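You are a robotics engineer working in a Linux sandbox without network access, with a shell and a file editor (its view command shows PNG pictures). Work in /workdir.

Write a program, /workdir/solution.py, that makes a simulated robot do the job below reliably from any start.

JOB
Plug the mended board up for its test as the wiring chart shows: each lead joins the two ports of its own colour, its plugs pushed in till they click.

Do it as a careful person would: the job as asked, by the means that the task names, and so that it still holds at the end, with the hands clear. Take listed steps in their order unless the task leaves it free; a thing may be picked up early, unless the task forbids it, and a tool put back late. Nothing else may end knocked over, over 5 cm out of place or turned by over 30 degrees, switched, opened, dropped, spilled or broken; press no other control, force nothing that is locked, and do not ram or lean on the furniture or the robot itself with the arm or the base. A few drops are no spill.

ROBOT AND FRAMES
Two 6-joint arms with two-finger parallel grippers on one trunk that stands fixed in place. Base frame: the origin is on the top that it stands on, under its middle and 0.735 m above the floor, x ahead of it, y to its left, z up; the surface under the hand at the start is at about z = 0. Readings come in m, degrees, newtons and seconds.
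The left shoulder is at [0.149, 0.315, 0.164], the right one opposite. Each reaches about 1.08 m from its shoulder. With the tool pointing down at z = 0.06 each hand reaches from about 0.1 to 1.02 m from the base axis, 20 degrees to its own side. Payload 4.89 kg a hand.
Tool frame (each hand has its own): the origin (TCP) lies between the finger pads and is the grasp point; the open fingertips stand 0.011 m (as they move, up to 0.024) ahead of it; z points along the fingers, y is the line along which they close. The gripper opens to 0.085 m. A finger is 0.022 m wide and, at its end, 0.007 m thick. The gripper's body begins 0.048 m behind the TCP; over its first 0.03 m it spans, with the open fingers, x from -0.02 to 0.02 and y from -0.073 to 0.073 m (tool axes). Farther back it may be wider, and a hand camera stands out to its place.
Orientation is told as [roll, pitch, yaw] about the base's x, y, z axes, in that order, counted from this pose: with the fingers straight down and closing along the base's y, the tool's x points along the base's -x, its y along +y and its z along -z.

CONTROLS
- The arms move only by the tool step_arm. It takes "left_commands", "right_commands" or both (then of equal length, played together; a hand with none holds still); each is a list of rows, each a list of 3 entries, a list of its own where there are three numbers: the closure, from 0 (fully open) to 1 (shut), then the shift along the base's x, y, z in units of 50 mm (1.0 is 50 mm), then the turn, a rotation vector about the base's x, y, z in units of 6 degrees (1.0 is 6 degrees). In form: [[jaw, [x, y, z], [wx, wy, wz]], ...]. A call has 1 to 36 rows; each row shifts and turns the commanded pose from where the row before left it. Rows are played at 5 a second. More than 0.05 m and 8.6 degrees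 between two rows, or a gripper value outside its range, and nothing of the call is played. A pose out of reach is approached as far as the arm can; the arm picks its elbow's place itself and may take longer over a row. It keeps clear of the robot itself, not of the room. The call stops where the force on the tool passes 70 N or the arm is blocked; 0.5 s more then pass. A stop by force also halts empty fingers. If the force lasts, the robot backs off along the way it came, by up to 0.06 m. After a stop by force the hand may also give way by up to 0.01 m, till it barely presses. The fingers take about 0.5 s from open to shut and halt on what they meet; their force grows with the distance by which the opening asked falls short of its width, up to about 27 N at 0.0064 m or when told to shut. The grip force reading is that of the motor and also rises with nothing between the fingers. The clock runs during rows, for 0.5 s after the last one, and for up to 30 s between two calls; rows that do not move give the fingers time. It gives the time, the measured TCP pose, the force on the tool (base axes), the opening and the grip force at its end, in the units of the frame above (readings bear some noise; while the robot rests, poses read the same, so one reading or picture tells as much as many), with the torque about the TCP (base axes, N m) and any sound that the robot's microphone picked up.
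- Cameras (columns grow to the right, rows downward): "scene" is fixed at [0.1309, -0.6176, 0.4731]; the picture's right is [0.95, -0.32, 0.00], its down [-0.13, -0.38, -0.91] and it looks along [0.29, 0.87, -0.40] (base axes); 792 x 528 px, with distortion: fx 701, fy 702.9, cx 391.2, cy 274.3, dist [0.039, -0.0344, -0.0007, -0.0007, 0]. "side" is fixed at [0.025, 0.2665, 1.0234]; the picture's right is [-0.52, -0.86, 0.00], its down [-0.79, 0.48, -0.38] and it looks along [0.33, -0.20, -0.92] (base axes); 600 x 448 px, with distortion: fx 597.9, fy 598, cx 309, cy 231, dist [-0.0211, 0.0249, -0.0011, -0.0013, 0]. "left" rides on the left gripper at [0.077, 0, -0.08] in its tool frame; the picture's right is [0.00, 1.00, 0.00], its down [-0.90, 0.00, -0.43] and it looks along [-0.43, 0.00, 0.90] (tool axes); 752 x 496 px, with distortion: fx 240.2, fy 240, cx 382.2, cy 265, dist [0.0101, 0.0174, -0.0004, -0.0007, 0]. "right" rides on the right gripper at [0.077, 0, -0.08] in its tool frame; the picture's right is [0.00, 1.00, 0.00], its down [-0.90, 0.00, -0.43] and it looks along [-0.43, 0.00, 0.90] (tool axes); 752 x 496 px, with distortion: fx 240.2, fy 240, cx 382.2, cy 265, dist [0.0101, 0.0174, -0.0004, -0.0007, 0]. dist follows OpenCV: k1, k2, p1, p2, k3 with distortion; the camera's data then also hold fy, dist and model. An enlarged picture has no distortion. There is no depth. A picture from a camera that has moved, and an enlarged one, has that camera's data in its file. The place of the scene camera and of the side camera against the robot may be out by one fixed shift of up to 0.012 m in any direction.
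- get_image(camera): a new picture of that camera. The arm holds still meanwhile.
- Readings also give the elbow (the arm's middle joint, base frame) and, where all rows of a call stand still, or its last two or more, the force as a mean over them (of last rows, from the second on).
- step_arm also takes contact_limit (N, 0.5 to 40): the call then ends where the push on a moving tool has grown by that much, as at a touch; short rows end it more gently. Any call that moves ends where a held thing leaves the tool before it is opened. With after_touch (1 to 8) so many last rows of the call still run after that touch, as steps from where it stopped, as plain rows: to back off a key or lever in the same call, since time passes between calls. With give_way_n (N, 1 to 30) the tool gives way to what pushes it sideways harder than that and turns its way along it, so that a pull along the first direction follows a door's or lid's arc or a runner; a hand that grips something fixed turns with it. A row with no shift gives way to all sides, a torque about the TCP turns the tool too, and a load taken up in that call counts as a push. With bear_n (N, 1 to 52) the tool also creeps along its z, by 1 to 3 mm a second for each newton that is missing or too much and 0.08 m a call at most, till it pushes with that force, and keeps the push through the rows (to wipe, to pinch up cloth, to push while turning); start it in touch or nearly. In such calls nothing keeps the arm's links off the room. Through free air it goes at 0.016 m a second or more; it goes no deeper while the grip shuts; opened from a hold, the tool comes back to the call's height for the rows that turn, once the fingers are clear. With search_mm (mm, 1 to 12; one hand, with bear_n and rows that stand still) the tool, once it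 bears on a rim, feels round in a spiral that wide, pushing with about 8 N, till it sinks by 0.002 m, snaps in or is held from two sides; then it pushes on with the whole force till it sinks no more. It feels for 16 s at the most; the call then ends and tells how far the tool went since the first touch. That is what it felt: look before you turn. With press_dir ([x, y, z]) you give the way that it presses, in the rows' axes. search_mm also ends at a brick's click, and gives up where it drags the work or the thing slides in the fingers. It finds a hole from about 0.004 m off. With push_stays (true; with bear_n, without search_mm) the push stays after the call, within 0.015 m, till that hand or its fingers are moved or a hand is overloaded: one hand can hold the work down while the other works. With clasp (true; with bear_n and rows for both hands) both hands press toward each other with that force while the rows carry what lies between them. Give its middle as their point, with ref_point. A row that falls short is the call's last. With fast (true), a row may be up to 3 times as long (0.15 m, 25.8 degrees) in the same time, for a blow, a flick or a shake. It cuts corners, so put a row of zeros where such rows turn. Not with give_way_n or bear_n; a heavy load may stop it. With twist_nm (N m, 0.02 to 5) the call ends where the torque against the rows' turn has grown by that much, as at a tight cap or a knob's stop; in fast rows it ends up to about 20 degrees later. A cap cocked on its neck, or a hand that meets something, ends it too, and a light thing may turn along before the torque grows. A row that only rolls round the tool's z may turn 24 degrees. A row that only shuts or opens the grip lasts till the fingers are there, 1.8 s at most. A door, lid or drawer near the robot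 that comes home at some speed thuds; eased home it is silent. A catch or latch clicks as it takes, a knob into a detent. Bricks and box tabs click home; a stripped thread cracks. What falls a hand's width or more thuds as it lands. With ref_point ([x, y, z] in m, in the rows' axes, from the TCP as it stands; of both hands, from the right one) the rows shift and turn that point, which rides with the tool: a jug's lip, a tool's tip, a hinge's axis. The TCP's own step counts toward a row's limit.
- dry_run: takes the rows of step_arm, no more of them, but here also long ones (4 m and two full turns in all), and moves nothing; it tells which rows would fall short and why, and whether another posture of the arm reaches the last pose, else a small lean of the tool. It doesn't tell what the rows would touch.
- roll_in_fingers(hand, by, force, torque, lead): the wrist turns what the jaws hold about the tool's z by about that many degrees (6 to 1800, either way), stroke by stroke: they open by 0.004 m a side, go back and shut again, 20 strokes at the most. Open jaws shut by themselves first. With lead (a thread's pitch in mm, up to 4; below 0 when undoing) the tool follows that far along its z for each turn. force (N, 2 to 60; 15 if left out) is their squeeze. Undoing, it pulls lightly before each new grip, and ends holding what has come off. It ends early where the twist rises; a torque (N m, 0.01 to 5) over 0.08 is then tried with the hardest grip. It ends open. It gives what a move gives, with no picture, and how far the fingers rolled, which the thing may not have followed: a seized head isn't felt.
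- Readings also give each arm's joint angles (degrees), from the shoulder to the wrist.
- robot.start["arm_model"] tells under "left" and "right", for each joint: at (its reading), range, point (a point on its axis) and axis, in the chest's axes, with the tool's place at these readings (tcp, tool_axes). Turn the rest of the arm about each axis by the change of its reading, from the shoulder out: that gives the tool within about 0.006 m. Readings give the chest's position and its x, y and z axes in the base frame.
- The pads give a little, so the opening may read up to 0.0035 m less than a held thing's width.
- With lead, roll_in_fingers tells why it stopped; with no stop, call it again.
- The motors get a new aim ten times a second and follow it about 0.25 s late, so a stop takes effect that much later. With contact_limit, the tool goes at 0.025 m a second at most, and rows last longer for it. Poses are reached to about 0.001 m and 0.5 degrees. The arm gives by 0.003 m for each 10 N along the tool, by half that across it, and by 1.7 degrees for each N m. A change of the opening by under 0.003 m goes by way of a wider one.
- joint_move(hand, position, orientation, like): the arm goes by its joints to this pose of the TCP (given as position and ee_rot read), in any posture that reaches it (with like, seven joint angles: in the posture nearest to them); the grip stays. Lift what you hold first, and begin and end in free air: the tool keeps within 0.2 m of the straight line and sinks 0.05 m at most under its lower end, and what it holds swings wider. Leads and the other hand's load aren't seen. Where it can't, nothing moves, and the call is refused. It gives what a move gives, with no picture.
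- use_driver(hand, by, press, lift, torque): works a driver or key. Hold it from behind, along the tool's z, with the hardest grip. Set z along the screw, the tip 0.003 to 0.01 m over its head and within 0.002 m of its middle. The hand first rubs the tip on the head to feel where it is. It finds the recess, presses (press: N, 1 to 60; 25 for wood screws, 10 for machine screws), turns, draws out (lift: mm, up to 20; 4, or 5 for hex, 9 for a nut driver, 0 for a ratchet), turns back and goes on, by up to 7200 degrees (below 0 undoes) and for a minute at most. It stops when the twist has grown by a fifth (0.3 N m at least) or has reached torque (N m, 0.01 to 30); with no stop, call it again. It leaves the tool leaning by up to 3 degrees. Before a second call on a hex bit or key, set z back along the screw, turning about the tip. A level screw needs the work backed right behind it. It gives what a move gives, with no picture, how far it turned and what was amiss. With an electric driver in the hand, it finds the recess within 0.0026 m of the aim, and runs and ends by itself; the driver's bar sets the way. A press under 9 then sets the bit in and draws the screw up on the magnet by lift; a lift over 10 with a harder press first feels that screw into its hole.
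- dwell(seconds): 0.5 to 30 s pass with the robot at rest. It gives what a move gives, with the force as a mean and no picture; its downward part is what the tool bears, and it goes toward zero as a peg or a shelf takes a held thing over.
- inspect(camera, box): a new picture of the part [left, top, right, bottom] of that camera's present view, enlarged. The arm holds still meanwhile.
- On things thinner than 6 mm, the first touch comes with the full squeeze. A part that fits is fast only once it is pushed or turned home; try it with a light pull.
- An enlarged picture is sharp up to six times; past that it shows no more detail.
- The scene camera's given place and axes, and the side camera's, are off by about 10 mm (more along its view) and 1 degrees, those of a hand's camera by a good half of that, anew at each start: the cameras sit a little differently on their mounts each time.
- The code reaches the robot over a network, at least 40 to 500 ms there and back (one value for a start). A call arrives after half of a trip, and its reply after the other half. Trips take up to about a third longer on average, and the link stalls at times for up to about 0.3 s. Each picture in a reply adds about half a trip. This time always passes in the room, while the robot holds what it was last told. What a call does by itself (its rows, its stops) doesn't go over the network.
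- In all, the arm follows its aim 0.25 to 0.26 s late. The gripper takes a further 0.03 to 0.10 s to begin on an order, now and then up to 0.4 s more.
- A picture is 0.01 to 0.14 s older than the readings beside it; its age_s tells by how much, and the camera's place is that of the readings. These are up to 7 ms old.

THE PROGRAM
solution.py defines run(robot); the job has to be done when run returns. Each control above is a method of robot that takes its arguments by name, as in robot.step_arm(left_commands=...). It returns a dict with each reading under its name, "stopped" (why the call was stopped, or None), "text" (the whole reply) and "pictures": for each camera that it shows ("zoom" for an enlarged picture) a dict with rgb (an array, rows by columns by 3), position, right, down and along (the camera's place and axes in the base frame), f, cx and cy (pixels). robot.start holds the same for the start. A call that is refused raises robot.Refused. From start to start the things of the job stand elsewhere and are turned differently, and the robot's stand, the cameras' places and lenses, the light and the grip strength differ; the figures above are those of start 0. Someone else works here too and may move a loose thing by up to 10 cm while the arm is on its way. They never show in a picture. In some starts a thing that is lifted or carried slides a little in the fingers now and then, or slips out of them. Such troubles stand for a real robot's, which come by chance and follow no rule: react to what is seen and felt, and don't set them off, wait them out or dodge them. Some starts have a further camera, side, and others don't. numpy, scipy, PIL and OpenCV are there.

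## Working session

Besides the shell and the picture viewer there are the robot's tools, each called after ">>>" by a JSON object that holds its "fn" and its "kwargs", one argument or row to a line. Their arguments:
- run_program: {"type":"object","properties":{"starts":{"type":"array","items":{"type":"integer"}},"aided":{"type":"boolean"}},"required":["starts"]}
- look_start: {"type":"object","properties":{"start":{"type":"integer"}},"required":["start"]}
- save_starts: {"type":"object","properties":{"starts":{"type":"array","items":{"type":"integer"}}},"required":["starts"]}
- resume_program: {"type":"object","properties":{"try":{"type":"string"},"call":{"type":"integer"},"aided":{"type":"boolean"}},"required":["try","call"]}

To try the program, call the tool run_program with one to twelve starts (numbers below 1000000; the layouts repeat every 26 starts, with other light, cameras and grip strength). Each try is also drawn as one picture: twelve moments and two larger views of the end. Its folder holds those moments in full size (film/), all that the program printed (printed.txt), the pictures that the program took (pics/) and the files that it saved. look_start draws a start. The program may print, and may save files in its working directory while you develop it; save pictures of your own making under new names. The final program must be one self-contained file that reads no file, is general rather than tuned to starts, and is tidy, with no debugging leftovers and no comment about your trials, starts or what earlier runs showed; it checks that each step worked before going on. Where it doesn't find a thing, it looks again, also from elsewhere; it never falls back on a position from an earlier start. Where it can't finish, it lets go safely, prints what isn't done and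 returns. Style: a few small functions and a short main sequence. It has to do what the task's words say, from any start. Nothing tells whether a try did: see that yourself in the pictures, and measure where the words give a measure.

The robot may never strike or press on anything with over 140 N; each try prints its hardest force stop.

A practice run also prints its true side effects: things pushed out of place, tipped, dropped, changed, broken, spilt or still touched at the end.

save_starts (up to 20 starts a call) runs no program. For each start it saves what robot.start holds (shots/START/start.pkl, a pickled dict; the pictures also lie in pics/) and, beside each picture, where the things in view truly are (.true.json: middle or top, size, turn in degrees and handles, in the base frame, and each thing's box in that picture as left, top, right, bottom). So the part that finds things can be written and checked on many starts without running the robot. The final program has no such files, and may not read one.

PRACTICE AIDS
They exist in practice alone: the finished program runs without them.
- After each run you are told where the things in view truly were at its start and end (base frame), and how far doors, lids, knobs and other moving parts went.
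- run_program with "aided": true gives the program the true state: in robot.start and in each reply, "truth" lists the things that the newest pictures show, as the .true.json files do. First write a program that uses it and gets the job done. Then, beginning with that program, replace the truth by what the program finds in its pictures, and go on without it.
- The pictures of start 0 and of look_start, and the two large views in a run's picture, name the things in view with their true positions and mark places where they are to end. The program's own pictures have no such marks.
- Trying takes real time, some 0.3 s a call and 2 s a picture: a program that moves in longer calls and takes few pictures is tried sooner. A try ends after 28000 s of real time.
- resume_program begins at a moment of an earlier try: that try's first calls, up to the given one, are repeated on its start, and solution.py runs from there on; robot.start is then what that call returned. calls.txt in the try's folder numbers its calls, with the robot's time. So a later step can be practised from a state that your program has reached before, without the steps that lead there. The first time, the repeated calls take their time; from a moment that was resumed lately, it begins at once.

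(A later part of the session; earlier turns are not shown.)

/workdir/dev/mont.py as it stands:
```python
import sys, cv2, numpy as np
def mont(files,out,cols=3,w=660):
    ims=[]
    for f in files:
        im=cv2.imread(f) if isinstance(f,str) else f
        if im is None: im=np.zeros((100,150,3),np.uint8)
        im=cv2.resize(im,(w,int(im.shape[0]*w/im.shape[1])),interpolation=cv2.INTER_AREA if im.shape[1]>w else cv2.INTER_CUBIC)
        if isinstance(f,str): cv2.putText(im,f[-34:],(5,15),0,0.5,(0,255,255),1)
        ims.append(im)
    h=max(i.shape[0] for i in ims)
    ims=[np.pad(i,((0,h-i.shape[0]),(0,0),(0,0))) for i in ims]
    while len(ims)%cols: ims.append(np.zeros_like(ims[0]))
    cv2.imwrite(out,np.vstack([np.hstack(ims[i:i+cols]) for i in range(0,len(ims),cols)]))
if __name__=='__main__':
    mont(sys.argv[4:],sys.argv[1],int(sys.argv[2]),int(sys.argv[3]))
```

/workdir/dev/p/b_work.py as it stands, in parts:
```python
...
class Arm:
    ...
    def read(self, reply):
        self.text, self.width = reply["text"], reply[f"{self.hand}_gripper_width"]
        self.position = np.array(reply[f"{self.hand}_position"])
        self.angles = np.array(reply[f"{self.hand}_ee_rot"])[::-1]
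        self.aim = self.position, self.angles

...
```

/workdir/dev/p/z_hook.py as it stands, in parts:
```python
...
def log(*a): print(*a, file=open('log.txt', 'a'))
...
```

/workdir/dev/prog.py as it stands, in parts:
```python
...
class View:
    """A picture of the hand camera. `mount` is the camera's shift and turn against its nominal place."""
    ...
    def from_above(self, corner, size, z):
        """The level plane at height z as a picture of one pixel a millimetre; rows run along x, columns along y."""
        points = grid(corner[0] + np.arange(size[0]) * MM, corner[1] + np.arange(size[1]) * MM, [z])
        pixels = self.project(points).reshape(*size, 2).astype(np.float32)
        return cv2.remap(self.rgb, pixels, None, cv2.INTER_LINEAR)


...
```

View /workdir/runs/014_start1/film.png

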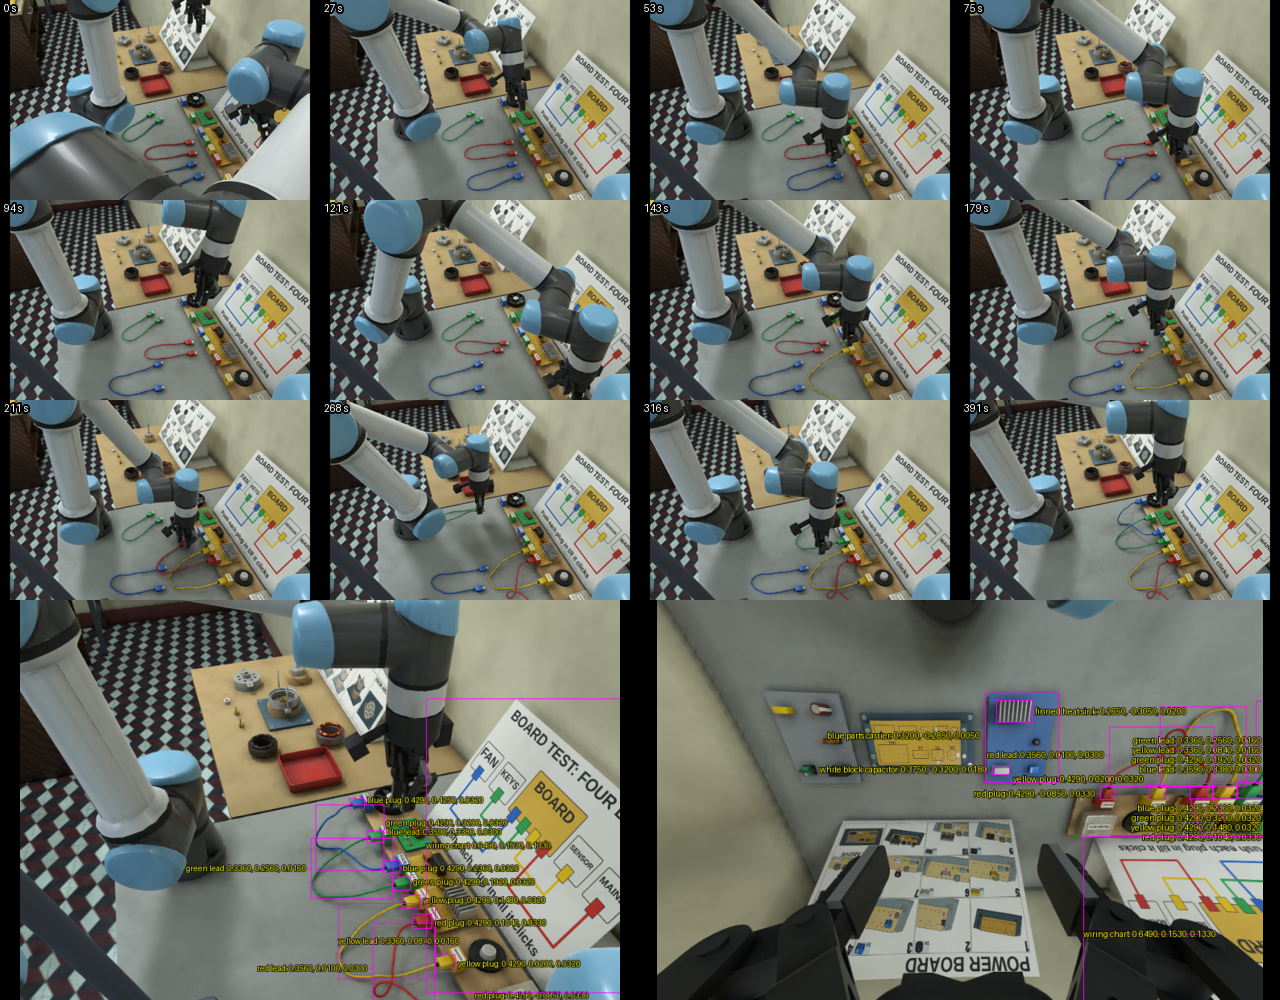

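```bash
cd /workdir && grep -v -e '^    mv' -e '^  shot' runs/014_start1/log.txt | cut -c1-230; grep '^    mv' runs/014_start1/log.txt | grep -e stopped -e heard -e reach | cut -c1-200
```

```text
find_board t=32.9 [0.4397 0.1704 0.    ] 0.01 mount [ 0.0023  0.0063  0.0008  0.     -0.0062  0.0056] [12.3s]
survey t=46.6 r(0.386,0.170,-10|1.32) r(0.395,0.222,-9|1.30) b(0.367,0.126,3|1.27) b(0.370,0.074,2|1.23) g(0.323,0.366,22|1.20) g(0.299,0.411,22|1.18) y(0.389,-0.081,14|1.17) y(0.402,-0.130,15|1.15) [1.0s]
next_step t=46.6 b(0.367,0.126,3|1.27) -> None [0.0s]
choose_grip t=50.2 b(0.368,0.127,4|1.32) (-5, 0, 0, 34) true ('b', [0.367, 0.126, 0.006], 3.0, 90) [0.1s]
choose_pose t=50.2 (array([0.3628, 0.1268, 0.0255]), array([4., 0., 0.]), 0) [0.0s]
take t=58.2 Hold(offset=array([ 0.0064, -0.    , -0.0204]), flip=0, lean=np.float64(0.0)) [0.2s]
free_spot t=58.2 [0.2597 0.1604 0.006 ] [0.1s]
survey t=69.5 r(0.386,0.170,-10|1.32) r(0.395,0.222,-8|1.31) b(0.268,0.168,46|1.26) b(0.361,0.076,14|1.24) g(0.323,0.366,22|1.19) g(0.297,0.416,32|1.18) y(0.389,-0.082,10|1.17) y(0.403,-0.133,10|1.13) [1.3s]
next_step t=69.5 b(0.361,0.076,14|1.24) -> None [0.0s]
choose_grip t=73.6 b(0.363,0.077,14|1.33) (-5, 0, 0, 34) true ('b', [0.361, 0.076, 0.006], 14.0, 90) [0.0s]
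choose_pose t=73.6 (array([0.3576, 0.0755, 0.0255]), array([14.,  0.,  0.]), 0) [0.0s]
take t=81.5 Hold(offset=array([ 0.0066, -0.    , -0.0188]), flip=0, lean=np.float64(0.0)) [0.2s]
free_spot t=81.5 [0.2297 0.0704 0.006 ] [0.2s]
survey t=93.5 r(0.386,0.170,-10|1.33) r(0.395,0.222,-8|1.31) b(0.256,0.161,8|1.29) b(0.230,0.070,-6|1.22) g(0.323,0.366,22|1.20) g(0.297,0.417,34|1.18) y(0.389,-0.082,12|1.18) y(0.402,-0.133,10|1.15) [1.3s]
next_step t=93.5 r(0.386,0.170,-10|1.33) -> None [0.0s]
choose_grip t=97.4 r(0.387,0.171,-10|1.33) (-5, 0, 0, 34) true ('r', [0.386, 0.17, 0.006], -9.0, 90) [0.0s]
choose_pose t=97.4 (array([0.3818, 0.1718, 0.0255]), array([-10.,   0.,   0.]), 0) [0.0s]
take t=105.4 Hold(offset=array([ 0.0054, -0.    , -0.0202]), flip=0, lean=np.float64(0.0)) [0.2s]
free_spot t=105.4 [0.3397 0.2004 0.006 ] [0.2s]
survey t=115.9 r(0.342,0.198,-8|1.32) r(0.374,0.224,-18|1.31) b(0.256,0.161,8|1.28) b(0.230,0.070,-6|1.24) g(0.323,0.366,22|1.19) g(0.297,0.416,33|1.18) y(0.389,-0.082,10|1.18) y(0.402,-0.133,9|1.15) [1.2s]
next_step t=115.9 y(0.389,-0.082,10|1.18) -> [0.4288 0.1485 0.0325] [0.0s]
choose_grip t=120.5 y(0.391,-0.080,14|1.32) (-5, 0, 0, 34) true ('y', [0.389, -0.081, 0.006], 14.0, 90) [0.1s]
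choose_pose t=120.5 (array([ 0.3856, -0.0815,  0.0255]), array([14.,  0.,  0.]), 0) [0.0s]
take t=128.5 Hold(offset=array([ 0.0049, -0.    , -0.0192]), flip=0, lean=np.float64(0.0)) [0.2s]
held_pose t=133.1 [  3.9   0.7 -19.4] -0.8 n=10 true (array([  2.8,   0.2, -18.5]), (0.0, 91)) [0.3s]
plug_in t=142.6 OK None [0.3s]
survey t=144.7 r(0.342,0.198,-8|1.33) r(0.374,0.224,-18|1.31) b(0.256,0.161,8|1.29) y(0.374,-0.058,-60|1.26) b(0.230,0.071,-6|1.22) g(0.323,0.366,22|1.20) g(0.297,0.417,33|1.18) [1.3s]
next_step t=144.7 y(0.374,-0.058,-60|1.26) -> [0.4287 0.0204 0.0325] [0.0s]
choose_grip t=149.4 y(0.374,-0.057,-57|1.32) (-5, 0, 0, 34) true ('y', [0.373, -0.057, 0.006], -58.0, 90) [0.1s]
choose_pose t=149.4 (array([ 0.3715, -0.0526,  0.0255]), array([-57.,   0.,   0.]), 0) [0.0s]
take t=158.6 Hold(offset=array([ 0.0053, -0.    , -0.0194]), flip=0, lean=np.float64(0.0)) [0.2s]
held_pose t=162.6 [  5.3   0.9 -18.9] -0.9 n=10 true (array([  4.3,   0.4, -18. ]), (-1.0, 91)) [0.3s]
plug_in t=172.8 OK None [0.4s]
survey t=175.3 r(0.342,0.198,-8|1.32) r(0.374,0.224,-18|1.31) b(0.256,0.161,8|1.29) b(0.230,0.070,-6|1.22) g(0.323,0.366,22|1.19) g(0.297,0.416,33|1.18) [1.1s]
next_step t=175.3 r(0.342,0.198,-8|1.32) -> [0.4287 0.1045 0.0325] [0.0s]
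choose_grip t=179.0 r(0.343,0.199,-8|1.33) (-5, 0, 0, 34) true ('r', [0.343, 0.198, 0.006], -7.0, 90) [0.1s]
choose_pose t=179.0 (array([0.3385, 0.1993, 0.0255]), array([-7.5,  0. ,  0. ]), 0) [0.0s]
take t=187.1 Hold(offset=array([ 0.0048, -0.    , -0.0203]), flip=0, lean=np.float64(0.0)) [0.3s]
held_pose t=190.4 [  4.5   0.7 -20. ] -0.6 n=10 true (array([  4.1,   0.1, -19.6]), (0.0, 91)) [0.3s]
plug_in t=200.0 OK None [0.4s]
survey t=202.3 r(0.378,0.223,22|1.32) b(0.263,0.140,-3|1.26) b(0.231,0.070,-9|1.22) g(0.323,0.366,22|1.19) g(0.297,0.417,34|1.18) [1.2s]
next_step t=202.3 r(0.378,0.223,22|1.32) -> [ 0.4287 -0.0845  0.0325] [0.0s]
choose_grip t=206.1 r(0.378,0.224,22|1.33) (-5, 0, 0, 34) true ('r', [0.377, 0.223, 0.006], 21.0, 90) [0.1s]
choose_pose t=206.1 (array([0.3733, 0.2218, 0.0255]), array([21.5,  0. ,  0. ]), 0) [0.0s]
take t=214.2 Hold(offset=array([ 0.0047, -0.    , -0.0199]), flip=0, lean=np.float64(0.0)) [0.2s]
held_pose t=219.6 [  4.2   1.  -19.7] 0.4 n=10 true (array([  3.6,  -0. , -19.3]), (0.0, 90)) [0.3s]
plug_in t=228.7 OK None [0.4s]
survey t=231.7 b(0.266,0.138,-6|1.26) b(0.232,0.069,-12|1.21) g(0.323,0.366,22|1.19) g(0.297,0.417,34|1.18) [0.8s]
next_step t=231.7 g(0.297,0.417,34|1.18) -> None [0.0s]
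choose_grip t=235.9 g(0.298,0.415,28|1.33) (-5, 0, 0, 34) true ('g', [0.298, 0.414, 0.006], 27.0, 90) [0.1s]
choose_pose t=235.9 (array([0.2992, 0.415 , 0.0279]), array([27.5, 25. ,  0. ]), 0) [0.0s]
take t=244.8 Hold(offset=array([ 0.0077,  0.    , -0.0199]), flip=0, lean=np.float64(25.0)) [0.2s]
free_spot t=244.8 [0.3497 0.4404 0.006 ] [0.1s]
survey t=256.3 b(0.266,0.138,-6|1.29) b(0.232,0.069,-11|1.22) g(0.329,0.372,-8|1.21) g(0.348,0.443,6|1.18) [0.5s]
next_step t=256.3 g(0.329,0.372,-8|1.21) -> [0.4287 0.1925 0.0325] [0.0s]
choose_grip t=260.0 g(0.330,0.370,-12|1.33) (-5, 0, 0, 34) true ('g', [0.329, 0.369, 0.006], -13.0, 90) [0.0s]
choose_pose t=260.0 (array([0.3254, 0.371 , 0.0255]), array([-12.5,   0. ,   0. ]), 0) [0.0s]
take t=267.9 Hold(offset=array([ 0.0038, -0.    , -0.0182]), flip=0, lean=np.float64(0.0)) [0.1s]
held_pose t=272.0 [  3.3   1.1 -17.6] -0.6 n=8 true (array([  2.5,  -0.3, -17.3]), (0.0, 91)) [0.3s]
plug_in t=280.8 OK None [0.3s]
survey t=282.9 b(0.266,0.138,-6|1.28) g(0.344,0.401,69|1.23) b(0.232,0.069,-10|1.22) [0.5s]
next_step t=282.9 g(0.344,0.401,69|1.23) -> [0.4287 0.3203 0.0325] [0.0s]
choose_grip t=286.8 g(0.344,0.399,66|1.33) (-5, 0, 0, 34) true ('g', [0.343, 0.398, 0.006], 67.0, 90) [0.1s]
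choose_pose t=286.8 (array([0.3423, 0.3941, 0.0255]), array([66.5,  0. ,  0. ]), 0) [0.0s]
take t=296.6 Hold(offset=array([ 0.0051, -0.    , -0.0194]), flip=0, lean=np.float64(0.0)) [0.2s]
held_pose t=300.8 [  4.7   0.8 -18.6] -0.1 n=10 true (array([  4. ,  -0. , -19.1]), (0.0, 91)) [0.2s]
plug_in t=310.1 OK None [0.3s]
survey t=312.7 b(0.266,0.138,-6|1.28) b(0.232,0.069,-10|1.23) [0.4s]
next_step t=312.7 b(0.266,0.138,-6|1.28) -> [0.4287 0.2364 0.0325] [0.0s]
choose_grip t=315.8 b(0.267,0.139,-6|1.33) (-5, 0, 0, 34) true ('b', [0.266, 0.138, 0.006], -6.0, 90) [0.1s]
choose_pose t=315.8 (array([0.2623, 0.1394, 0.0255]), array([-5.5,  0. ,  0. ]), 0) [0.0s]
take t=323.8 Hold(offset=array([ 0.0052,  0.    , -0.0199]), flip=0, lean=np.float64(0.0)) [0.2s]
held_pose t=327.6 [  4.7   0.7 -19.4] 0.7 n=10 true (array([  4.2,  -0.3, -19.7]), (0.0, 90)) [0.4s]
plug_in t=336.9 OK None [0.4s]
survey t=339.2 b(0.250,0.063,-92|1.24) [0.4s]
next_step t=339.2 b(0.250,0.063,-92|1.24) -> [0.4286 0.4254 0.0325] [0.0s]
choose_grip t=342.6 b(0.251,0.064,-90|1.35) (-5, -3, 0, 34) true ('b', [0.25, 0.064, 0.006], 270.0, 90) [0.1s]
choose_pose t=342.6 (array([0.2483, 0.0694, 0.0255]), array([-90.,   0.,   0.]), 0) [0.0s]
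take t=352.8 Hold(offset=array([ 0.0052,  0.    , -0.02  ]), flip=0, lean=np.float64(0.0)) [0.2s]
held_pose t=359.0 [  6.8   1.  -19.3] 0.7 n=10 true (array([  6.1,   0.2, -19.2]), (0.0, 90)) [0.4s]
plug_in t=368.1 OK None [0.4s]
plug_stands_out t=372.2 red -0.6 seat [ 0.4287 -0.0845  0.0325] true ('r', [0.429, -0.085, 0.033], 0.0, 88) [0.1s]
plug_stands_out t=374.5 yellow -1.1 seat [0.4287 0.0204 0.0325] true ('y', [0.429, 0.02, 0.032], 0.0, 90) [0.1s]
plug_stands_out t=376.8 red -0.8 seat [0.4287 0.1045 0.0325] true ('r', [0.429, 0.104, 0.033], 1.0, 88) [0.1s]
plug_stands_out t=378.9 yellow -1.2 seat [0.4288 0.1485 0.0325] true ('y', [0.429, 0.148, 0.032], 0.0, 90) [0.1s]
plug_stands_out t=381.0 green -1.2 seat [0.4287 0.1925 0.0325] true ('g', [0.429, 0.192, 0.032], 0.0, 90) [0.1s]
plug_stands_out t=383.1 blue -1.0 seat [0.4287 0.2364 0.0325] true ('b', [0.429, 0.236, 0.032], 0.0, 90) [0.1s]
plug_stands_out t=385.3 green -1.0 seat [0.4287 0.3203 0.0325] true ('g', [0.429, 0.32, 0.032], 0.0, 90) [0.1s]
plug_stands_out t=387.8 blue -1.1 seat [0.4286 0.4254 0.0325] true ('b', [0.429, 0.425, 0.032], 0.0, 90) [0.1s]
    mv 139.6 l 3 [0.4266 0.148  0.0512] [-0.3, 1.4, -0.1] 0.018 [-0.2, -0.6, 0.3] the left tool went since the first touch: [0.0074, -0.0006, 0.0008] heard: snap stopped in row 3 (left hand): it sank 
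    mv 169.8 l 3 [0.4248 0.0196 0.0509] [0.2, 1.1, 0.0] 0.0179 [-1.3, 0.2, -0.8] the left tool went since the first touch: [0.0083, 0.0003, -0.0016] heard: snap stopped in row 3 (left hand): it sank a
    mv 197.0 l 3 [0.4259 0.1038 0.0528] [0.1, 2.4, 0.0] 0.018 [-0.7, -0.5, -1.2] the left tool went since the first touch: [0.0065, -0.0002, 0.0011] heard: snap stopped in row 3 (left hand): it sank a
    mv 225.8 l 3 [ 0.4252 -0.0849  0.0524] [-0.2, 0.6, -0.6] 0.0179 [-1.3, -0.3, -0.3] the left tool went since the first touch: [0.0076, -0.0006, 0.0009] heard: snap stopped in row 3 (left hand): it 
    mv 277.8 l 3 [0.4268 0.1916 0.0493] [-0.1, 1.0, -0.1] 0.0181 [0.1, 0.4, -0.4] the left tool went since the first touch: [0.0069, 0.0001, 0.0008] heard: snap stopped in row 3 (left hand): it sank a
    mv 307.2 l 3 [0.4253 0.3197 0.0512] [0.0, 0.3, 1.1] 0.0183 [-1.2, -1.0, -0.5] the left tool went since the first touch: [0.0076, 0.0004, 0.0008] heard: snap stopped in row 3 (left hand): it sank a
    mv 333.8 l 3 [0.4246 0.2361 0.0517] [0.0, 0.3, 0.2] 0.018 [-1.5, -0.2, -0.3] the left tool went since the first touch: [0.0073, 0.0, 0.001] heard: snap stopped in row 3 (left hand): it sank and be
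    mv 365.1 l 3 [0.4227 0.4246 0.0514] [0.0, -0.4, 1.1] 0.0179 [-1.3, -1.1, -0.2] the left tool went since the first touch: [0.0068, -0.0002, 0.0009] heard: snap stopped in row 3 (left hand): it sank
```

```bash
cd /workdir && cat > dev/sum.py <<'E'
import sys,re,glob
for d in sorted(sum([glob.glob(f'runs/{a}*') for a in sys.argv[1:]],[]),key=lambda d:(d[:8],int(d.split('start')[1]))):
    try: L=open(d+'/log.txt').read().split('\n')
    except Exception: print(d,'no log'); continue
    o='';
    for l in L:
        if l.startswith('next_step'):
            m=re.search(r't=(\S+) (\w)\(.*-> (\w+|\[)',l)
            o+=' '+(m[2].upper() if m[3]=='[' else m[2]) if m else ' NONE'
        if l.startswith('choose_grip'):
            g=eval(re.search(r'\) (\(.*?\)) true',l)[1])
            if g[0]!=-5 or g[2] or g[3]!=34: o+=f"({g[0]},{g[2]},{g[3]})"
        if l.startswith('choose_pose'):
            if ' None' in l: o+='[nopose]'
            else:
                a=[float(x) for x in re.findall(r'array\(\[(.*?)\]',l)[1].split(',')]
                if a[1]: o+=f'[lean{a[1]:.0f}]'
                if '180.0)' in l: o+='[flip]'
        if l.startswith('take') and 'None' in l: o+='!miss@'+re.search(r't=(\d+)',l)[1]
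        if l.startswith('tip_over'): o+='!tip'
        if l.startswith('held_pose'):
            n=int(re.search(r'n=(\d+)',l)[1]); p=float(re.search(r'\] (\S+) n=',l)[1])
            o+='.' if n>=8 and abs(p)<6 else f'<n{n},p{p:.0f}>'
        if l.startswith('plug_in') and 'FAILED' in l: o+='!fail@'+re.search(r't=(\d+)',l)[1]
        if l.startswith('plug_stands_out'):
            v=l.split()[3]; o+=' '+v if v=='None' or abs(float(v)+.9)>.8 else '+'
        if 'left the tool' in l: o+='!DROP'
        if 'out of reach' in l: o+='!reach'
        if 'pop' in l: o+='!pop'
        if 'thud' in l: o+='!thud'
        if l.startswith('    mv') and 'stopped' in l and 'snap' not in l and 'left the tool' not in l: o+='!stop' if 'first touch' not in l else '!nosnap'
        if 'Traceback' in l: o+=' CRASH'
    print(d[5:],o)
E
python3 dev/sum.py 014; cat > dev/sm.py <<'E'
import sys,pickle,cv2
sys.path.insert(0,'/workdir/dev')
from mont import mont
def load(d):
    S=pickle.load(open(d+'/shots.pkl','rb'))
    for s in S:
        if s['rgb'].ndim<3: s['rgb']=cv2.imdecode(s['rgb'],1)
    return S
if __name__=='__main__':
    ims=[]
    for a in sys.argv[3:]:
        d,w=a.split(':'); S=load('runs/'+d); idx=[]
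        for t in w.split(','):
            if '-' in t: x,y=t.split('-'); idx+=range(int(x),min(int(y)+1,len(S)))
            elif t.isdigit(): idx.append(int(t))
            else: idx+=[i for i,s in enumerate(S) if s['tag']==t]
        for i in idx:
            s=S[i]; im=s['rgb'][...,::-1].copy(); cv2.putText(im,f"{d[4:]} {i} {s['tag']} {s.get('t',0):.0f}s",(5,25),0,0.9,(0,255,255),2); ims.append(im)
    mont(ims,'/workdir/dev/m1.png',int(sys.argv[1]),int(sys.argv[2]))
E
```

```text
014_start1  b b r Y. Y. R. R. g[lean25] G. G. B. B.++++++++
```

>>> {"fn": "run_program", "kwargs": {
  "starts": [0,4,14,16,19,20,23,24,25,11],
  "aided": true
}}

```text
start 0: the program ran to its end; ended at 853 s after 577 calls; force stops 0; side effects: none; picture: runs/015_start0/film.png
truly, at the start (base frame, m): blue lead middle [0.258, 0.0, 0.003]; blue plug middle [0.348, 0.046, 0.006], turned -78.0 degrees; blue plug middle [0.359, -0.005, 0.006], turned -78.0 degrees; green lead middle [0.154, 0.295, 0.003]; green plug middle [0.234, 0.358, 0.006], turned -67.0 degrees; green plug middle [0.254, 0.31, 0.006], turned -67.0 degrees; yellow lead middle [0.246, -0.086, 0.003]; yellow plug middle [0.341, -0.051, 0.006], turned -85.0 degrees; yellow plug middle [0.346, -0.103, 0.006], turned -85.0 degrees; red lead middle [0.218, 0.211, 0.003]; red plug middle [0.312, 0.249, 0.006], turned -83.0 degrees; red plug middle [0.319, 0.198, 0.006], turned -83.0 degrees; wiring chart middle [0.591, 0.166, 0.133], turned -90.0 degrees; red scrap tray middle [0.32, 0.595, 0.014], turned -90.0 degrees; new copper stator middle [0.41, 0.715, 0.019], turned -90.0 degrees; burnt stator middle [0.235, 0.715, 0.019], turned -90.0 degrees
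truly, at the end (base frame, m): blue lead middle [0.308, 0.336, 0.026]; blue plug middle [0.377, 0.238, 0.03], turned -96.0 degrees; blue plug middle [0.379, 0.425, 0.032], turned -90.0 degrees; green lead middle [0.286, 0.264, 0.019]; green plug middle [0.379, 0.32, 0.032], turned -90.0 degrees; green plug middle [0.379, 0.192, 0.033], turned -90.0 degrees; yellow lead middle [0.438, 0.243, 0.034]; yellow plug middle [0.372, 0.24, 0.012], turned -55.0 degrees; yellow plug middle [0.359, 0.264, 0.016], turned -160.0 degrees; red lead middle [0.308, 0.01, 0.024]; red plug middle [0.379, -0.085, 0.032], turned -90.0 degrees; red plug middle [0.379, 0.104, 0.032], turned -90.0 degrees; wiring chart middle [0.591, 0.166, 0.133], turned -90.0 degrees; white block capacitor middle [0.325, -0.32, 0.018], turned -90.0 degrees; power board leaflet middle [0.549, -0.49, 0.133], turned -90.0 degrees; finned heat sink middle [0.215, -0.305, 0.02], turned -90.0 degrees
Not done: not plugged in at both ends: yellow.

start 4: the program ran to its end; ended at 901 s after 620 calls; force stops 0; side effects: none; picture: runs/015_start4/film.png
truly, at the start (base frame, m): blue lead middle [0.268, 0.199, 0.003]; blue plug middle [0.369, 0.209, 0.006], turned -99.0 degrees; blue plug middle [0.36, 0.157, 0.006], turned -99.0 degrees; green lead middle [0.262, 0.368, 0.003]; green plug middle [0.334, 0.443, 0.006], turned -60.0 degrees; green plug middle [0.366, 0.378, 0.007], turned -68.0 degrees; yellow lead middle [0.263, -0.04, 0.003]; yellow plug middle [0.352, 0.008, 0.006], turned -77.0 degrees; yellow plug middle [0.364, -0.043, 0.006], turned -77.0 degrees; red lead middle [0.272, 0.359, 0.006]; red plug middle [0.365, 0.304, 0.006], turned -128.0 degrees; red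 plug middle [0.313, 0.271, 0.006], turned -137.0 degrees; wiring chart middle [0.6, 0.166, 0.133], turned -90.0 degrees; new copper stator middle [0.41, 0.715, 0.019], turned -90.0 degrees; red scrap tray middle [0.32, 0.595, 0.014], turned -90.0 degrees; blower motor leaflet middle [0.584, 0.88, 0.133], turned -90.0 degrees
truly, at the end (base frame, m): blue lead middle [0.271, 0.156, 0.016]; blue plug middle [0.225, 0.135, 0.013], turned -142.0 degrees; blue plug middle [0.378, 0.236, 0.031], turned -89.0 degrees; green lead middle [0.325, 0.203, 0.025]; green plug middle [0.379, 0.32, 0.032], turned -89.0 degrees; green plug middle [0.379, 0.192, 0.032], turned -90.0 degrees; yellow lead middle [0.287, 0.109, 0.01]; yellow plug middle [0.371, 0.195, 0.006], turned -87.0 degrees; yellow plug middle [0.379, 0.021, 0.032], turned -92.0 degrees; red lead middle [0.326, 0.044, 0.027]; red plug middle [0.378, -0.084, 0.032], turned -95.0 degrees; red plug middle [0.379, 0.104, 0.032], turned -89.0 degrees; wiring chart middle [0.6, 0.166, 0.133], turned -90.0 degrees; white block capacitor middle [0.325, -0.32, 0.018], turned -90.0 degrees; power board leaflet middle [0.549, -0.49, 0.133], turned -90.0 degrees; finned heat sink middle [0.215, -0.305, 0.02], turned -90.0 degrees
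Not done: not plugged in at both ends: yellow, blue.

start 14: the program ran to its end; ended at 588 s after 430 calls; force stops 0; side effects: none; picture: runs/015_start14/film.png
truly, at the start (base frame, m): blue lead middle [0.207, 0.002, 0.004]; blue plug middle [0.271, 0.071, 0.006], turned -62.0 degrees; blue plug middle [0.313, 0.03, 0.006], turned -68.0 degrees; green lead middle [0.25, 0.407, 0.003]; green plug middle [0.342, 0.448, 0.006], turned -81.0 degrees; green plug middle [0.35, 0.397, 0.006], turned -81.0 degrees; yellow lead middle [0.181, -0.026, 0.003]; yellow plug middle [0.283, -0.036, 0.007], turned -108.0 degrees; yellow plug middle [0.264, -0.083, 0.006], turned -110.0 degrees; red lead middle [0.193, 0.267, 0.003]; red plug middle [0.294, 0.277, 0.006], turned -99.0 degrees; red plug middle [0.285, 0.226, 0.006], turned -99.0 degrees; new copper stator middle [0.41, 0.715, 0.019], turned -90.0 degrees; red scrap tray middle [0.32, 0.595, 0.014], turned -90.0 degrees; wiring chart middle [0.593, 0.17, 0.133], turned -90.0 degrees; burnt stator middle [0.235, 0.715, 0.019], turned -90.0 degrees
truly, at the end (base frame, m): blue lead middle [0.258, 0.209, 0.017]; blue plug middle [0.208, 0.111, 0.01], turned 142.0 degrees; blue plug middle [0.379, 0.236, 0.032], turned -90.0 degrees; green lead middle [0.286, 0.259, 0.017]; green plug middle [0.379, 0.32, 0.032], turned -90.0 degrees; green plug middle [0.379, 0.192, 0.032], turned -90.0 degrees; yellow lead middle [0.286, 0.083, 0.016]; yellow plug middle [0.379, 0.148, 0.032], turned -89.0 degrees; yellow plug middle [0.379, 0.02, 0.032], turned -91.0 degrees; red lead middle [0.307, 0.01, 0.028]; red plug middle [0.379, -0.085, 0.032], turned -90.0 degrees; red plug middle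 [0.379, 0.104, 0.032], turned -90.0 degrees; wiring chart middle [0.593, 0.17, 0.133], turned -90.0 degrees; white block capacitor middle [0.325, -0.32, 0.018], turned -90.0 degrees; power board leaflet middle [0.549, -0.49, 0.133], turned -90.0 degrees; finned heat sink middle [0.215, -0.305, 0.02], turned -90.0 degrees
Not done: not plugged in at both ends: blue.

start 16: the program ran to its end; ended at 802 s after 580 calls; force stops 0; side effects: none; picture: runs/015_start16/film.png
truly, at the start (base frame, m): blue lead middle [0.279, 0.165, 0.003]; blue plug middle [0.379, 0.177, 0.006], turned -98.0 degrees; blue plug middle [0.372, 0.126, 0.006], turned -98.0 degrees; green lead middle [0.216, 0.324, 0.004]; green plug middle [0.283, 0.4, 0.006], turned -58.0 degrees; green plug middle [0.311, 0.355, 0.006], turned -56.0 degrees; yellow lead middle [0.314, -0.076, 0.003]; yellow plug middle [0.391, -0.011, 0.006], turned -65.0 degrees; yellow plug middle [0.413, -0.059, 0.006], turned -65.0 degrees; red lead middle [0.262, 0.308, 0.003]; red plug middle [0.361, 0.285, 0.006], turned -119.0 degrees; red plug middle [0.336, 0.239, 0.006], turned -117.0 degrees; new copper stator middle [0.46, 0.715, 0.019], turned -90.0 degrees; red scrap tray middle [0.37, 0.595, 0.014], turned -90.0 degrees; wiring chart middle [0.645, 0.187, 0.133], turned -89.0 degrees; blower motor leaflet middle [0.634, 0.88, 0.133], turned -90.0 degrees
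truly, at the end (base frame, m): blue lead middle [0.347, 0.321, 0.022]; blue plug middle [0.429, 0.425, 0.032], turned -90.0 degrees; blue plug middle [0.429, 0.236, 0.032], turned -90.0 degrees; green lead middle [0.34, 0.269, 0.02]; green plug middle [0.429, 0.32, 0.032], turned -90.0 degrees; green plug middle [0.429, 0.192, 0.032], turned -90.0 degrees; yellow lead middle [0.371, 0.135, 0.018]; yellow plug middle [0.427, 0.146, 0.03], turned -84.0 degrees; yellow plug middle [0.428, 0.022, 0.032], turned -97.0 degrees; red lead middle [0.359, 0.009, 0.024]; red plug middle [0.429, -0.085, 0.032], turned -91.0 degrees; red plug middle [0.429, 0.104, 0.033], turned -89.0 degrees; wiring chart middle [0.645, 0.187, 0.133], turned -89.0 degrees; white block capacitor middle [0.375, -0.32, 0.018], turned -90.0 degrees; finned heat sink middle [0.265, -0.305, 0.02], turned -90.0 degrees; blue parts carrier middle [0.32, -0.285, 0.005], turned -90.0 degrees
All four leads are plugged in.

start 19: the program ran to its end; ended at 442 s after 318 calls; force stops 0; side effects: none; picture: runs/015_start19/film.png
truly, at the start (base frame, m): blue lead middle [0.318, 0.316, 0.003]; blue plug middle [0.415, 0.352, 0.006], turned -124.0 degrees; blue plug middle [0.386, 0.308, 0.006], turned -124.0 degrees; green lead middle [0.232, 0.434, 0.003]; green plug middle [0.307, 0.501, 0.006], turned -63.0 degrees; green plug middle [0.331, 0.455, 0.006], turned -63.0 degrees; yellow lead middle [0.296, 0.083, 0.003]; yellow plug middle [0.392, 0.049, 0.006], turned -125.0 degrees; yellow plug middle [0.362, 0.006, 0.006], turned -125.0 degrees; red lead middle [0.253, 0.348, 0.003]; red plug middle [0.336, 0.405, 0.006], turned -70.0 degrees; red plug middle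 [0.353, 0.357, 0.006], turned -70.0 degrees; wiring chart middle [0.646, 0.277, 0.133], turned -91.0 degrees; burnt stator middle [0.285, 0.815, 0.019], turned -90.0 degrees; blue relay middle [0.375, -0.15, 0.014], turned -90.0 degrees; round buzzer middle [0.32, -0.15, 0.011], turned -90.0 degrees
truly, at the end (base frame, m): blue lead middle [0.367, 0.427, 0.03]; blue plug middle [0.429, 0.336, 0.032], turned -91.0 degrees; blue plug middle [0.429, 0.525, 0.032], turned -90.0 degrees; green lead middle [0.336, 0.355, 0.017]; green plug middle [0.429, 0.42, 0.032], turned -90.0 degrees; green plug middle [0.429, 0.292, 0.032], turned -90.0 degrees; yellow lead middle [0.336, 0.171, 0.025]; yellow plug middle [0.429, 0.248, 0.032], turned -90.0 degrees; yellow plug middle [0.429, 0.12, 0.032], turned -90.0 degrees; red lead middle [0.36, 0.111, 0.023]; red plug middle [0.429, 0.015, 0.032], turned -91.0 degrees; red plug middle [0.429, 0.203, 0.032], turned -89.0 degrees; wiring chart middle [0.646, 0.277, 0.133], turned -91.0 degrees; power board leaflet middle [0.599, -0.39, 0.133], turned -90.0 degrees; white block capacitor middle [0.375, -0.22, 0.018], turned -90.0 degrees; finned heat sink middle [0.265, -0.205, 0.02], turned -90.0 degrees
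All four leads are plugged in.

start 20: the program ran to its end; ended at 336 s after 234 calls; force stops 0; side effects: none; picture: runs/015_start20/film.png
truly, at the start (base frame, m): blue lead middle [0.209, 0.07, 0.003]; blue plug middle [0.281, 0.091, 0.006], turned -55.0 degrees; blue plug middle [0.311, 0.048, 0.006], turned -55.0 degrees; green lead middle [0.234, 0.295, 0.003]; green plug middle [0.296, 0.373, 0.006], turned -56.0 degrees; green plug middle [0.331, 0.331, 0.006], turned -56.0 degrees; yellow lead middle [0.148, 0.027, 0.003]; yellow plug middle [0.248, 0.041, 0.006], turned -97.0 degrees; yellow plug middle [0.241, -0.01, 0.006], turned -97.0 degrees; red lead middle [0.184, 0.257, 0.004]; red plug middle [0.287, 0.249, 0.006], turned -109.0 degrees; red plug middle [0.266, 0.2, 0.006], turned -108.0 degrees; wiring chart middle [0.592, 0.155, 0.133], turned -89.0 degrees; new copper stator middle [0.41, 0.715, 0.019], turned -90.0 degrees; red scrap tray middle [0.32, 0.595, 0.014], turned -90.0 degrees; blue relay middle [0.325, -0.25, 0.014], turned -90.0 degrees
truly, at the end (base frame, m): blue lead middle [0.354, 0.351, 0.023]; blue plug middle [0.379, 0.425, 0.032], turned -90.0 degrees; blue plug middle [0.379, 0.236, 0.032], turned -90.0 degrees; green lead middle [0.286, 0.255, 0.016]; green plug middle [0.379, 0.32, 0.032], turned -90.0 degrees; green plug middle [0.379, 0.192, 0.032], turned -90.0 degrees; yellow lead middle [0.286, 0.084, 0.016]; yellow plug middle [0.379, 0.148, 0.032], turned -89.0 degrees; yellow plug middle [0.379, 0.02, 0.032], turned -90.0 degrees; red lead middle [0.306, 0.009, 0.03]; red plug middle [0.379, -0.085, 0.032], turned -90.0 degrees; red plug middle [0.379, 0.104, 0.032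], turned -90.0 degrees; wiring chart middle [0.592, 0.155, 0.133], turned -89.0 degrees; power board leaflet middle [0.549, -0.49, 0.133], turned -90.0 degrees; white block capacitor middle [0.325, -0.32, 0.018], turned -90.0 degrees; blue relay middle [0.325, -0.25, 0.014], turned -90.0 degrees
All four leads are plugged in.

start 23: the program ran to its end; ended at 443 s after 241 calls; force stops 0; side effects: none; picture: runs/015_start23/film.png
truly, at the start (base frame, m): blue lead middle [0.27, 0.053, 0.003]; blue plug middle [0.344, 0.121, 0.006], turned -62.0 degrees; blue plug middle [0.369, 0.076, 0.006], turned -61.0 degrees; green lead middle [0.139, 0.289, 0.003]; green plug middle [0.219, 0.35, 0.006], turned -68.0 degrees; green plug middle [0.239, 0.302, 0.006], turned -68.0 degrees; yellow lead middle [0.224, -0.03, 0.003]; yellow plug middle [0.325, -0.047, 0.006], turned -114.0 degrees; yellow plug middle [0.303, -0.093, 0.006], turned -116.0 degrees; red lead middle [0.205, 0.239, 0.003]; red plug middle [0.311, 0.249, 0.006], turned -117.0 degrees; red plug middle [0.288, 0.203, 0.006], turned -117.0 degrees; new copper stator middle [0.41, 0.715, 0.019], turned -90.0 degrees; blower motor leaflet middle [0.584, 0.88, 0.133], turned -90.0 degrees; red scrap tray middle [0.32, 0.595, 0.014], turned -90.0 degrees; wiring chart middle [0.597, 0.168, 0.133], turned -89.0 degrees
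truly, at the end (base frame, m): blue lead middle [0.307, 0.334, 0.032]; blue plug middle [0.379, 0.236, 0.032], turned -90.0 degrees; blue plug middle [0.379, 0.425, 0.032], turned -90.0 degrees; green lead middle [0.286, 0.257, 0.016]; green plug middle [0.379, 0.32, 0.032], turned -90.0 degrees; green plug middle [0.379, 0.192, 0.032], turned -90.0 degrees; yellow lead middle [0.286, 0.084, 0.016]; yellow plug middle [0.379, 0.148, 0.032], turned -90.0 degrees; yellow plug middle [0.379, 0.02, 0.032], turned -90.0 degrees; red lead middle [0.309, -0.002, 0.032]; red plug middle [0.379, -0.085, 0.032], turned -90.0 degrees; red plug middle [0.379, 0.104, 0.032], turned -89.0 degrees; wiring chart middle [0.597, 0.168, 0.133], turned -89.0 degrees; white block capacitor middle [0.325, -0.32, 0.018], turned -90.0 degrees; power board leaflet middle [0.549, -0.49, 0.133], turned -90.0 degrees; blue relay middle [0.325, -0.25, 0.014], turned -90.0 degrees
All four leads are plugged in.

start 24: the program ran to its end; ended at 351 s after 235 calls; force stops 0; side effects: none; picture: runs/015_start24/film.png
truly, at the start (base frame, m): blue lead middle [0.25, 0.174, 0.003]; blue plug middle [0.352, 0.201, 0.006], turned -109.0 degrees; blue plug middle [0.335, 0.152, 0.006], turned -109.0 degrees; green lead middle [0.215, 0.307, 0.003]; green plug middle [0.289, 0.375, 0.006], turned -62.0 degrees; green plug middle [0.313, 0.329, 0.006], turned -63.0 degrees; yellow lead middle [0.255, -0.072, 0.003]; yellow plug middle [0.353, -0.046, 0.006], turned -90.0 degrees; yellow plug middle [0.353, -0.098, 0.006], turned -90.0 degrees; red lead middle [0.186, 0.208, 0.003]; red plug middle [0.267, 0.243, 0.006], turned -84.0 degrees; red plug middle [0.291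, 0.229, 0.006], turned -73.0 degrees; burnt stator middle [0.235, 0.715, 0.019], turned -90.0 degrees; new copper stator middle [0.41, 0.715, 0.019], turned -90.0 degrees; wiring chart middle [0.596, 0.155, 0.133], turned -89.0 degrees; red scrap tray middle [0.32, 0.595, 0.014], turned -90.0 degrees
truly, at the end (base frame, m): blue lead middle [0.309, 0.334, 0.029]; blue plug middle [0.379, 0.236, 0.032], turned -91.0 degrees; blue plug middle [0.379, 0.425, 0.032], turned -90.0 degrees; green lead middle [0.286, 0.256, 0.016]; green plug middle [0.379, 0.32, 0.032], turned -90.0 degrees; green plug middle [0.379, 0.192, 0.032], turned -90.0 degrees; yellow lead middle [0.286, 0.084, 0.016]; yellow plug middle [0.379, 0.148, 0.032], turned -90.0 degrees; yellow plug middle [0.379, 0.02, 0.032], turned -91.0 degrees; red lead middle [0.306, 0.01, 0.03]; red plug middle [0.379, -0.085, 0.032], turned -90.0 degrees; red plug middle [0.379, 0.104, 0.032], turned -90.0 degrees; wiring chart middle [0.596, 0.155, 0.133], turned -89.0 degrees; white block capacitor middle [0.325, -0.32, 0.018], turned -90.0 degrees; power board leaflet middle [0.549, -0.49, 0.133], turned -90.0 degrees; blue relay middle [0.325, -0.25, 0.014], turned -90.0 degrees
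All four leads are plugged in.

start 25: the program ran to its end; ended at 379 s after 209 calls; force stops 0; side effects: none; picture: runs/015_start25/film.png
truly, at the start (base frame, m): blue lead middle [0.202, 0.185, 0.004]; blue plug middle [0.302, 0.198, 0.007], turned -100.0 degrees; blue plug middle [0.291, 0.122, 0.006], turned -113.0 degrees; green lead middle [0.277, 0.311, 0.003]; green plug middle [0.37, 0.303, 0.006], turned -97.0 degrees; green plug middle [0.364, 0.251, 0.006], turned -97.0 degrees; yellow lead middle [0.211, -0.022, 0.003]; yellow plug middle [0.307, -0.055, 0.006], turned -124.0 degrees; yellow plug middle [0.278, -0.098, 0.006], turned -124.0 degrees; red lead middle [0.216, 0.181, 0.005]; red plug middle [0.274, 0.264, 0.006], turned -52.0 degrees; red plug middle [0.306, 0.226, 0.006], turned -49.0 degrees; wiring chart middle [0.595, 0.251, 0.133], turned -90.0 degrees; new copper stator middle [0.41, 0.715, 0.019], turned -90.0 degrees; red scrap tray middle [0.32, 0.595, 0.014], turned -90.0 degrees; blower motor leaflet middle [0.584, 0.88, 0.133], turned -90.0 degrees
truly, at the end (base frame, m): blue lead middle [0.307, 0.331, 0.031]; blue plug middle [0.379, 0.236, 0.032], turned -89.0 degrees; blue plug middle [0.379, 0.425, 0.032], turned -90.0 degrees; green lead middle [0.288, 0.268, 0.015]; green plug middle [0.379, 0.32, 0.032], turned -90.0 degrees; green plug middle [0.379, 0.192, 0.032], turned -90.0 degrees; yellow lead middle [0.341, 0.146, 0.032]; yellow plug middle [0.377, 0.153, 0.032], turned -107.0 degrees; yellow plug middle [0.379, 0.02, 0.032], turned -92.0 degrees; red lead middle [0.321, 0.009, 0.023]; red plug middle [0.379, 0.104, 0.032], turned -90.0 degrees; red plug middle [0.379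, -0.085, 0.032], turned -91.0 degrees; wiring chart middle [0.595, 0.251, 0.133], turned -90.0 degrees; white block capacitor middle [0.325, -0.32, 0.018], turned -90.0 degrees; power board leaflet middle [0.549, -0.49, 0.133], turned -90.0 degrees; finned heat sink middle [0.215, -0.305, 0.02], turned -90.0 degrees
All four leads are plugged in.

start 11: the program ran to its end; ended at 344 s after 233 calls; force stops 0; side effects: none; picture: runs/015_start11/film.png
truly, at the start (base frame, m): blue lead middle [0.247, 0.133, 0.003]; blue plug middle [0.347, 0.125, 0.006], turned -109.0 degrees; blue plug middle [0.33, 0.076, 0.006], turned -109.0 degrees; green lead middle [0.254, 0.462, 0.003]; green plug middle [0.355, 0.461, 0.006], turned -106.0 degrees; green plug middle [0.341, 0.411, 0.006], turned -106.0 degrees; yellow lead middle [0.125, 0.096, 0.003]; yellow plug middle [0.223, 0.07, 0.006], turned -120.0 degrees; yellow plug middle [0.196, 0.025, 0.006], turned -120.0 degrees; red lead middle [0.179, 0.255, 0.003]; red plug middle [0.28, 0.267, 0.006], turned -98.0 degrees; red plug middle [0.273, 0.216, 0.006], turned -98.0 degrees; wiring chart middle [0.596, 0.247, 0.133], turned -90.0 degrees; blue relay middle [0.325, -0.2, 0.014], turned -90.0 degrees; red scrap tray middle [0.32, 0.645, 0.014], turned -90.0 degrees; round buzzer middle [0.27, -0.2, 0.011], turned -90.0 degrees
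truly, at the end (base frame, m): blue lead middle [0.305, 0.381, 0.03]; blue plug middle [0.379, 0.286, 0.032], turned -90.0 degrees; blue plug middle [0.379, 0.475, 0.032], turned -90.0 degrees; green lead middle [0.286, 0.305, 0.016]; green plug middle [0.379, 0.37, 0.032], turned -90.0 degrees; green plug middle [0.379, 0.242, 0.032], turned -90.0 degrees; yellow lead middle [0.286, 0.134, 0.017]; yellow plug middle [0.379, 0.198, 0.032], turned -90.0 degrees; yellow plug middle [0.379, 0.07, 0.033], turned -90.0 degrees; red lead middle [0.305, 0.06, 0.031]; red plug middle [0.379, -0.035, 0.032], turned -90.0 degrees; red plug middle [0.379, 0.154, 0.032], turned -90.0 degrees; wiring chart middle [0.596, 0.247, 0.133], turned -90.0 degrees; power board leaflet middle [0.549, -0.44, 0.133], turned -90.0 degrees; white block capacitor middle [0.325, -0.27, 0.018], turned -90.0 degrees; finned heat sink middle [0.215, -0.255, 0.02], turned -90.0 degrees
All four leads are plugged in.
```

```bash
cd /workdir && python3 dev/sum.py 015
```

```text
015_start0  b Y. b(-2,0,27) Y[flip] Y. R<n10,p-9> R. g[lean25]!stop g[lean25] G(-5,0,27). G(-5,4,34)!stop!miss@300 G(-10,0,27)!stop!miss@316 G(-2,4,34)!pop!pop G(-10,0,27)<n3,p43>!fail@358 G(-2,0,27)!stop!miss@382 B(-5,4,34). B. G(-2,0,27)!pop.+ None+ None None+++ Y(-2,0,34)[flip]!stop!miss@499 Y(-5,4,27)[flip]!stop!miss@516 Y(-10,4,27)[flip]!stop!pop!miss@530 Y(-5,0,27)[flip] Y(4,0,27)[flip]!stop!miss@574 Y!miss@590 Y!miss@605 Y!miss@620 Y!miss@635 Y!miss@651 Y(4,4,27)[flip]!stop!miss@673 Y!miss@687 Y!miss@701 G!stop!miss@724 G(-2,4,34)<n9,p-6> NONE+ None None None+ 0.9++ R(-10,0,27)<n10,p-10> NONE+ None+ None+ 0.6++
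015_start4  b Y. Y. R. R(-10,0,34). G!miss@182 G(-2,4,27)<n9,p14>!fail@201!reach!thud G<n7,p18>!fail@224!reach!thud G<n10,p15>!fail@248!reach!thud G<n9,p17>!fail@272!reach G!miss@288 G(-5,4,27)!DROP!miss@309 G(-2,0,27)!stop!miss@331 B(-2,0,34)!miss@351 B(-10,4,34)!stop!miss@370 B(-5,4,34)!stop!miss@385 B(4,0,34)!pop!stop B(4,4,27) B(-2,0,27). B(-2,0,27)!stop<n9,p-13>!fail@492!stop G(-5,4,34). G(-5,0,27)!stop<n9,p-6> B(-5,4,27)!miss@574 B(-10,0,27)!miss@589 B(-2,4,27)!miss@603 B(-16,0,27)!miss@619 B(-5,4,27)!miss@634 B(-10,0,27)!stop!miss@650 B(-2,4,27)!miss@665 B(-16,0,27)!stop!miss@682 NONE+++ None+++ None Y!miss@713 Y!miss@723 Y!miss@728 Y!miss@742 Y!miss@754 Y!miss@763 Y!miss@769 Y!miss@783 Y!miss@795 Y!miss@805 Y!miss@810 Y!miss@825 Y!miss@836 Y!miss@851 NONE+++ None+++ None NONE+++ None -2.0++ None
015_start11  r!stop b b Y. b(-5,4,27) Y(-10,0,27)<n10,p-7> R(-5,0,27). R. G. G. B. B.++++++++
015_start14  b b Y(-16,0,34)!stop Y. b(-2,0,27)!stop Y. r!stop R. R. G.!nosnap. G. B(4,0,27)!stop!miss@358 B(-2,4,27)!stop!miss@369 B(4,0,27)!stop!miss@383 B(-5,4,27)!stop!miss@395 B(-16,0,27)!stop!miss@407 B(4,4,27)!stop!miss@419 B(4,0,27)!stop!miss@432 B(-2,4,27)!stop!miss@443 B(4,0,27)!stop B<n10,p7> B(-5,0,27)[flip]!miss@501 B(-2,4,27)[flip]!miss@515 B(-10,0,27)[flip]!miss@530 NONE+++++++ None NONE+++++++ None NONE+++++++ None
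015_start16  b Y. Y. R. R. g[lean25] b G. G. B(-5,4,34).!pop B!miss@291 B!miss@304 B(-10,0,34)[flip]!tip!miss@330 NONE+++ None+++ None Y(-10,0,27)!stop!miss@378 Y(-10,4,27)!stop!miss@399 Y(-5,0,27)!pop!stop<n10,p10> B(-5,0,27)<n10,p15>!fail@448!stop B(-2,0,27)!pop.!fail@487 B.++ None 0.9 None+ 1.6+ R!miss@553 R(-2,4,34)!miss@571 R(-10,0,27)!miss@586 R(-5,4,34)!miss@609 R(-2,0,34)!miss@626 R(-16,4,34)!miss@641 G(-16,0,27)!stop!miss@652 G(-10,4,27)!pop. G. R!miss@723 R(-2,4,34)!miss@738 R(-10,0,34)!stop!tip!miss@757 R(-5,4,27)<n9,p7>+++ 0.8++++
015_start19  Y. Y. R(-5,4,34). R. g b b!stop G. G. B(4,0,27)!stop!miss@268 B(4,4,34) B(4,0,27)!pop!stop B. B.+++ 5.8++++ Y<n6,p-11>!nosnap<n5,p-11>!fail@395!stop Y<n10,p-6>++++++++
015_start20  b b!stop Y. Y. R. R. g[lean25] g G. G(-10,0,27)<n9,p11> B. B.++++++++
015_start23  b!stop b!stop Y. Y. R. R. g[lean25] g[lean25]!stop G(-5,0,27). G(-10,0,34)<n9,p-15> B. B(-5,0,27).++++++++
015_start24  b Y. Y. r(-10,0,27)!stop R. R. g[lean25] g!stop G(-5,0,27). G(-5,0,27)<n10,p11> B. B(-5,4,34).+++ -1.8++++
015_start25  b!stop Y. Y. r R. R. G. G. B. B.+++ 0.3++++
```

```bash
cd /workdir && cat > dev/sv.py <<'E'
# top-down crops of the survey pictures of a run:  sv.py run first last cols width
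import sys,pickle,cv2; sys.path.insert(0,'/workdir/dev')
from prog import *
from sm import load
from mont import mont
ims=[]
for a in sys.argv[3:]:
    d,w=a.split(':'); S=load('runs/'+d); P=pickle.load(open('runs/'+d+'/ports.pkl','rb')); c=np.mean([p[1] for p in P],0); t0,t1=map(float,w.split('-')); last=-9
    for i,s in enumerate(S):
        if s['tag']=='survey' and t0<=s['t']<=t1 and i!=last+1:
            top=View(s,s['mount']).from_above(np.array([c[0]-.33,c[1]-.32]),(380,640),0.01)[::-1,::-1,::-1].astype(np.uint8).copy()
            cv2.putText(top,f"{d[4:]} {i} {s['t']:.0f}s",(5,370),0,0.8,(0,255,255),2); ims.append(top)
        if s['tag']=='survey': last=i
mont(ims,'/workdir/dev/m1.png',int(sys.argv[1]),int(sys.argv[2]))
E
python3 dev/sv.py 4 500 015_start0:0-470
```

```text
(no output)
```

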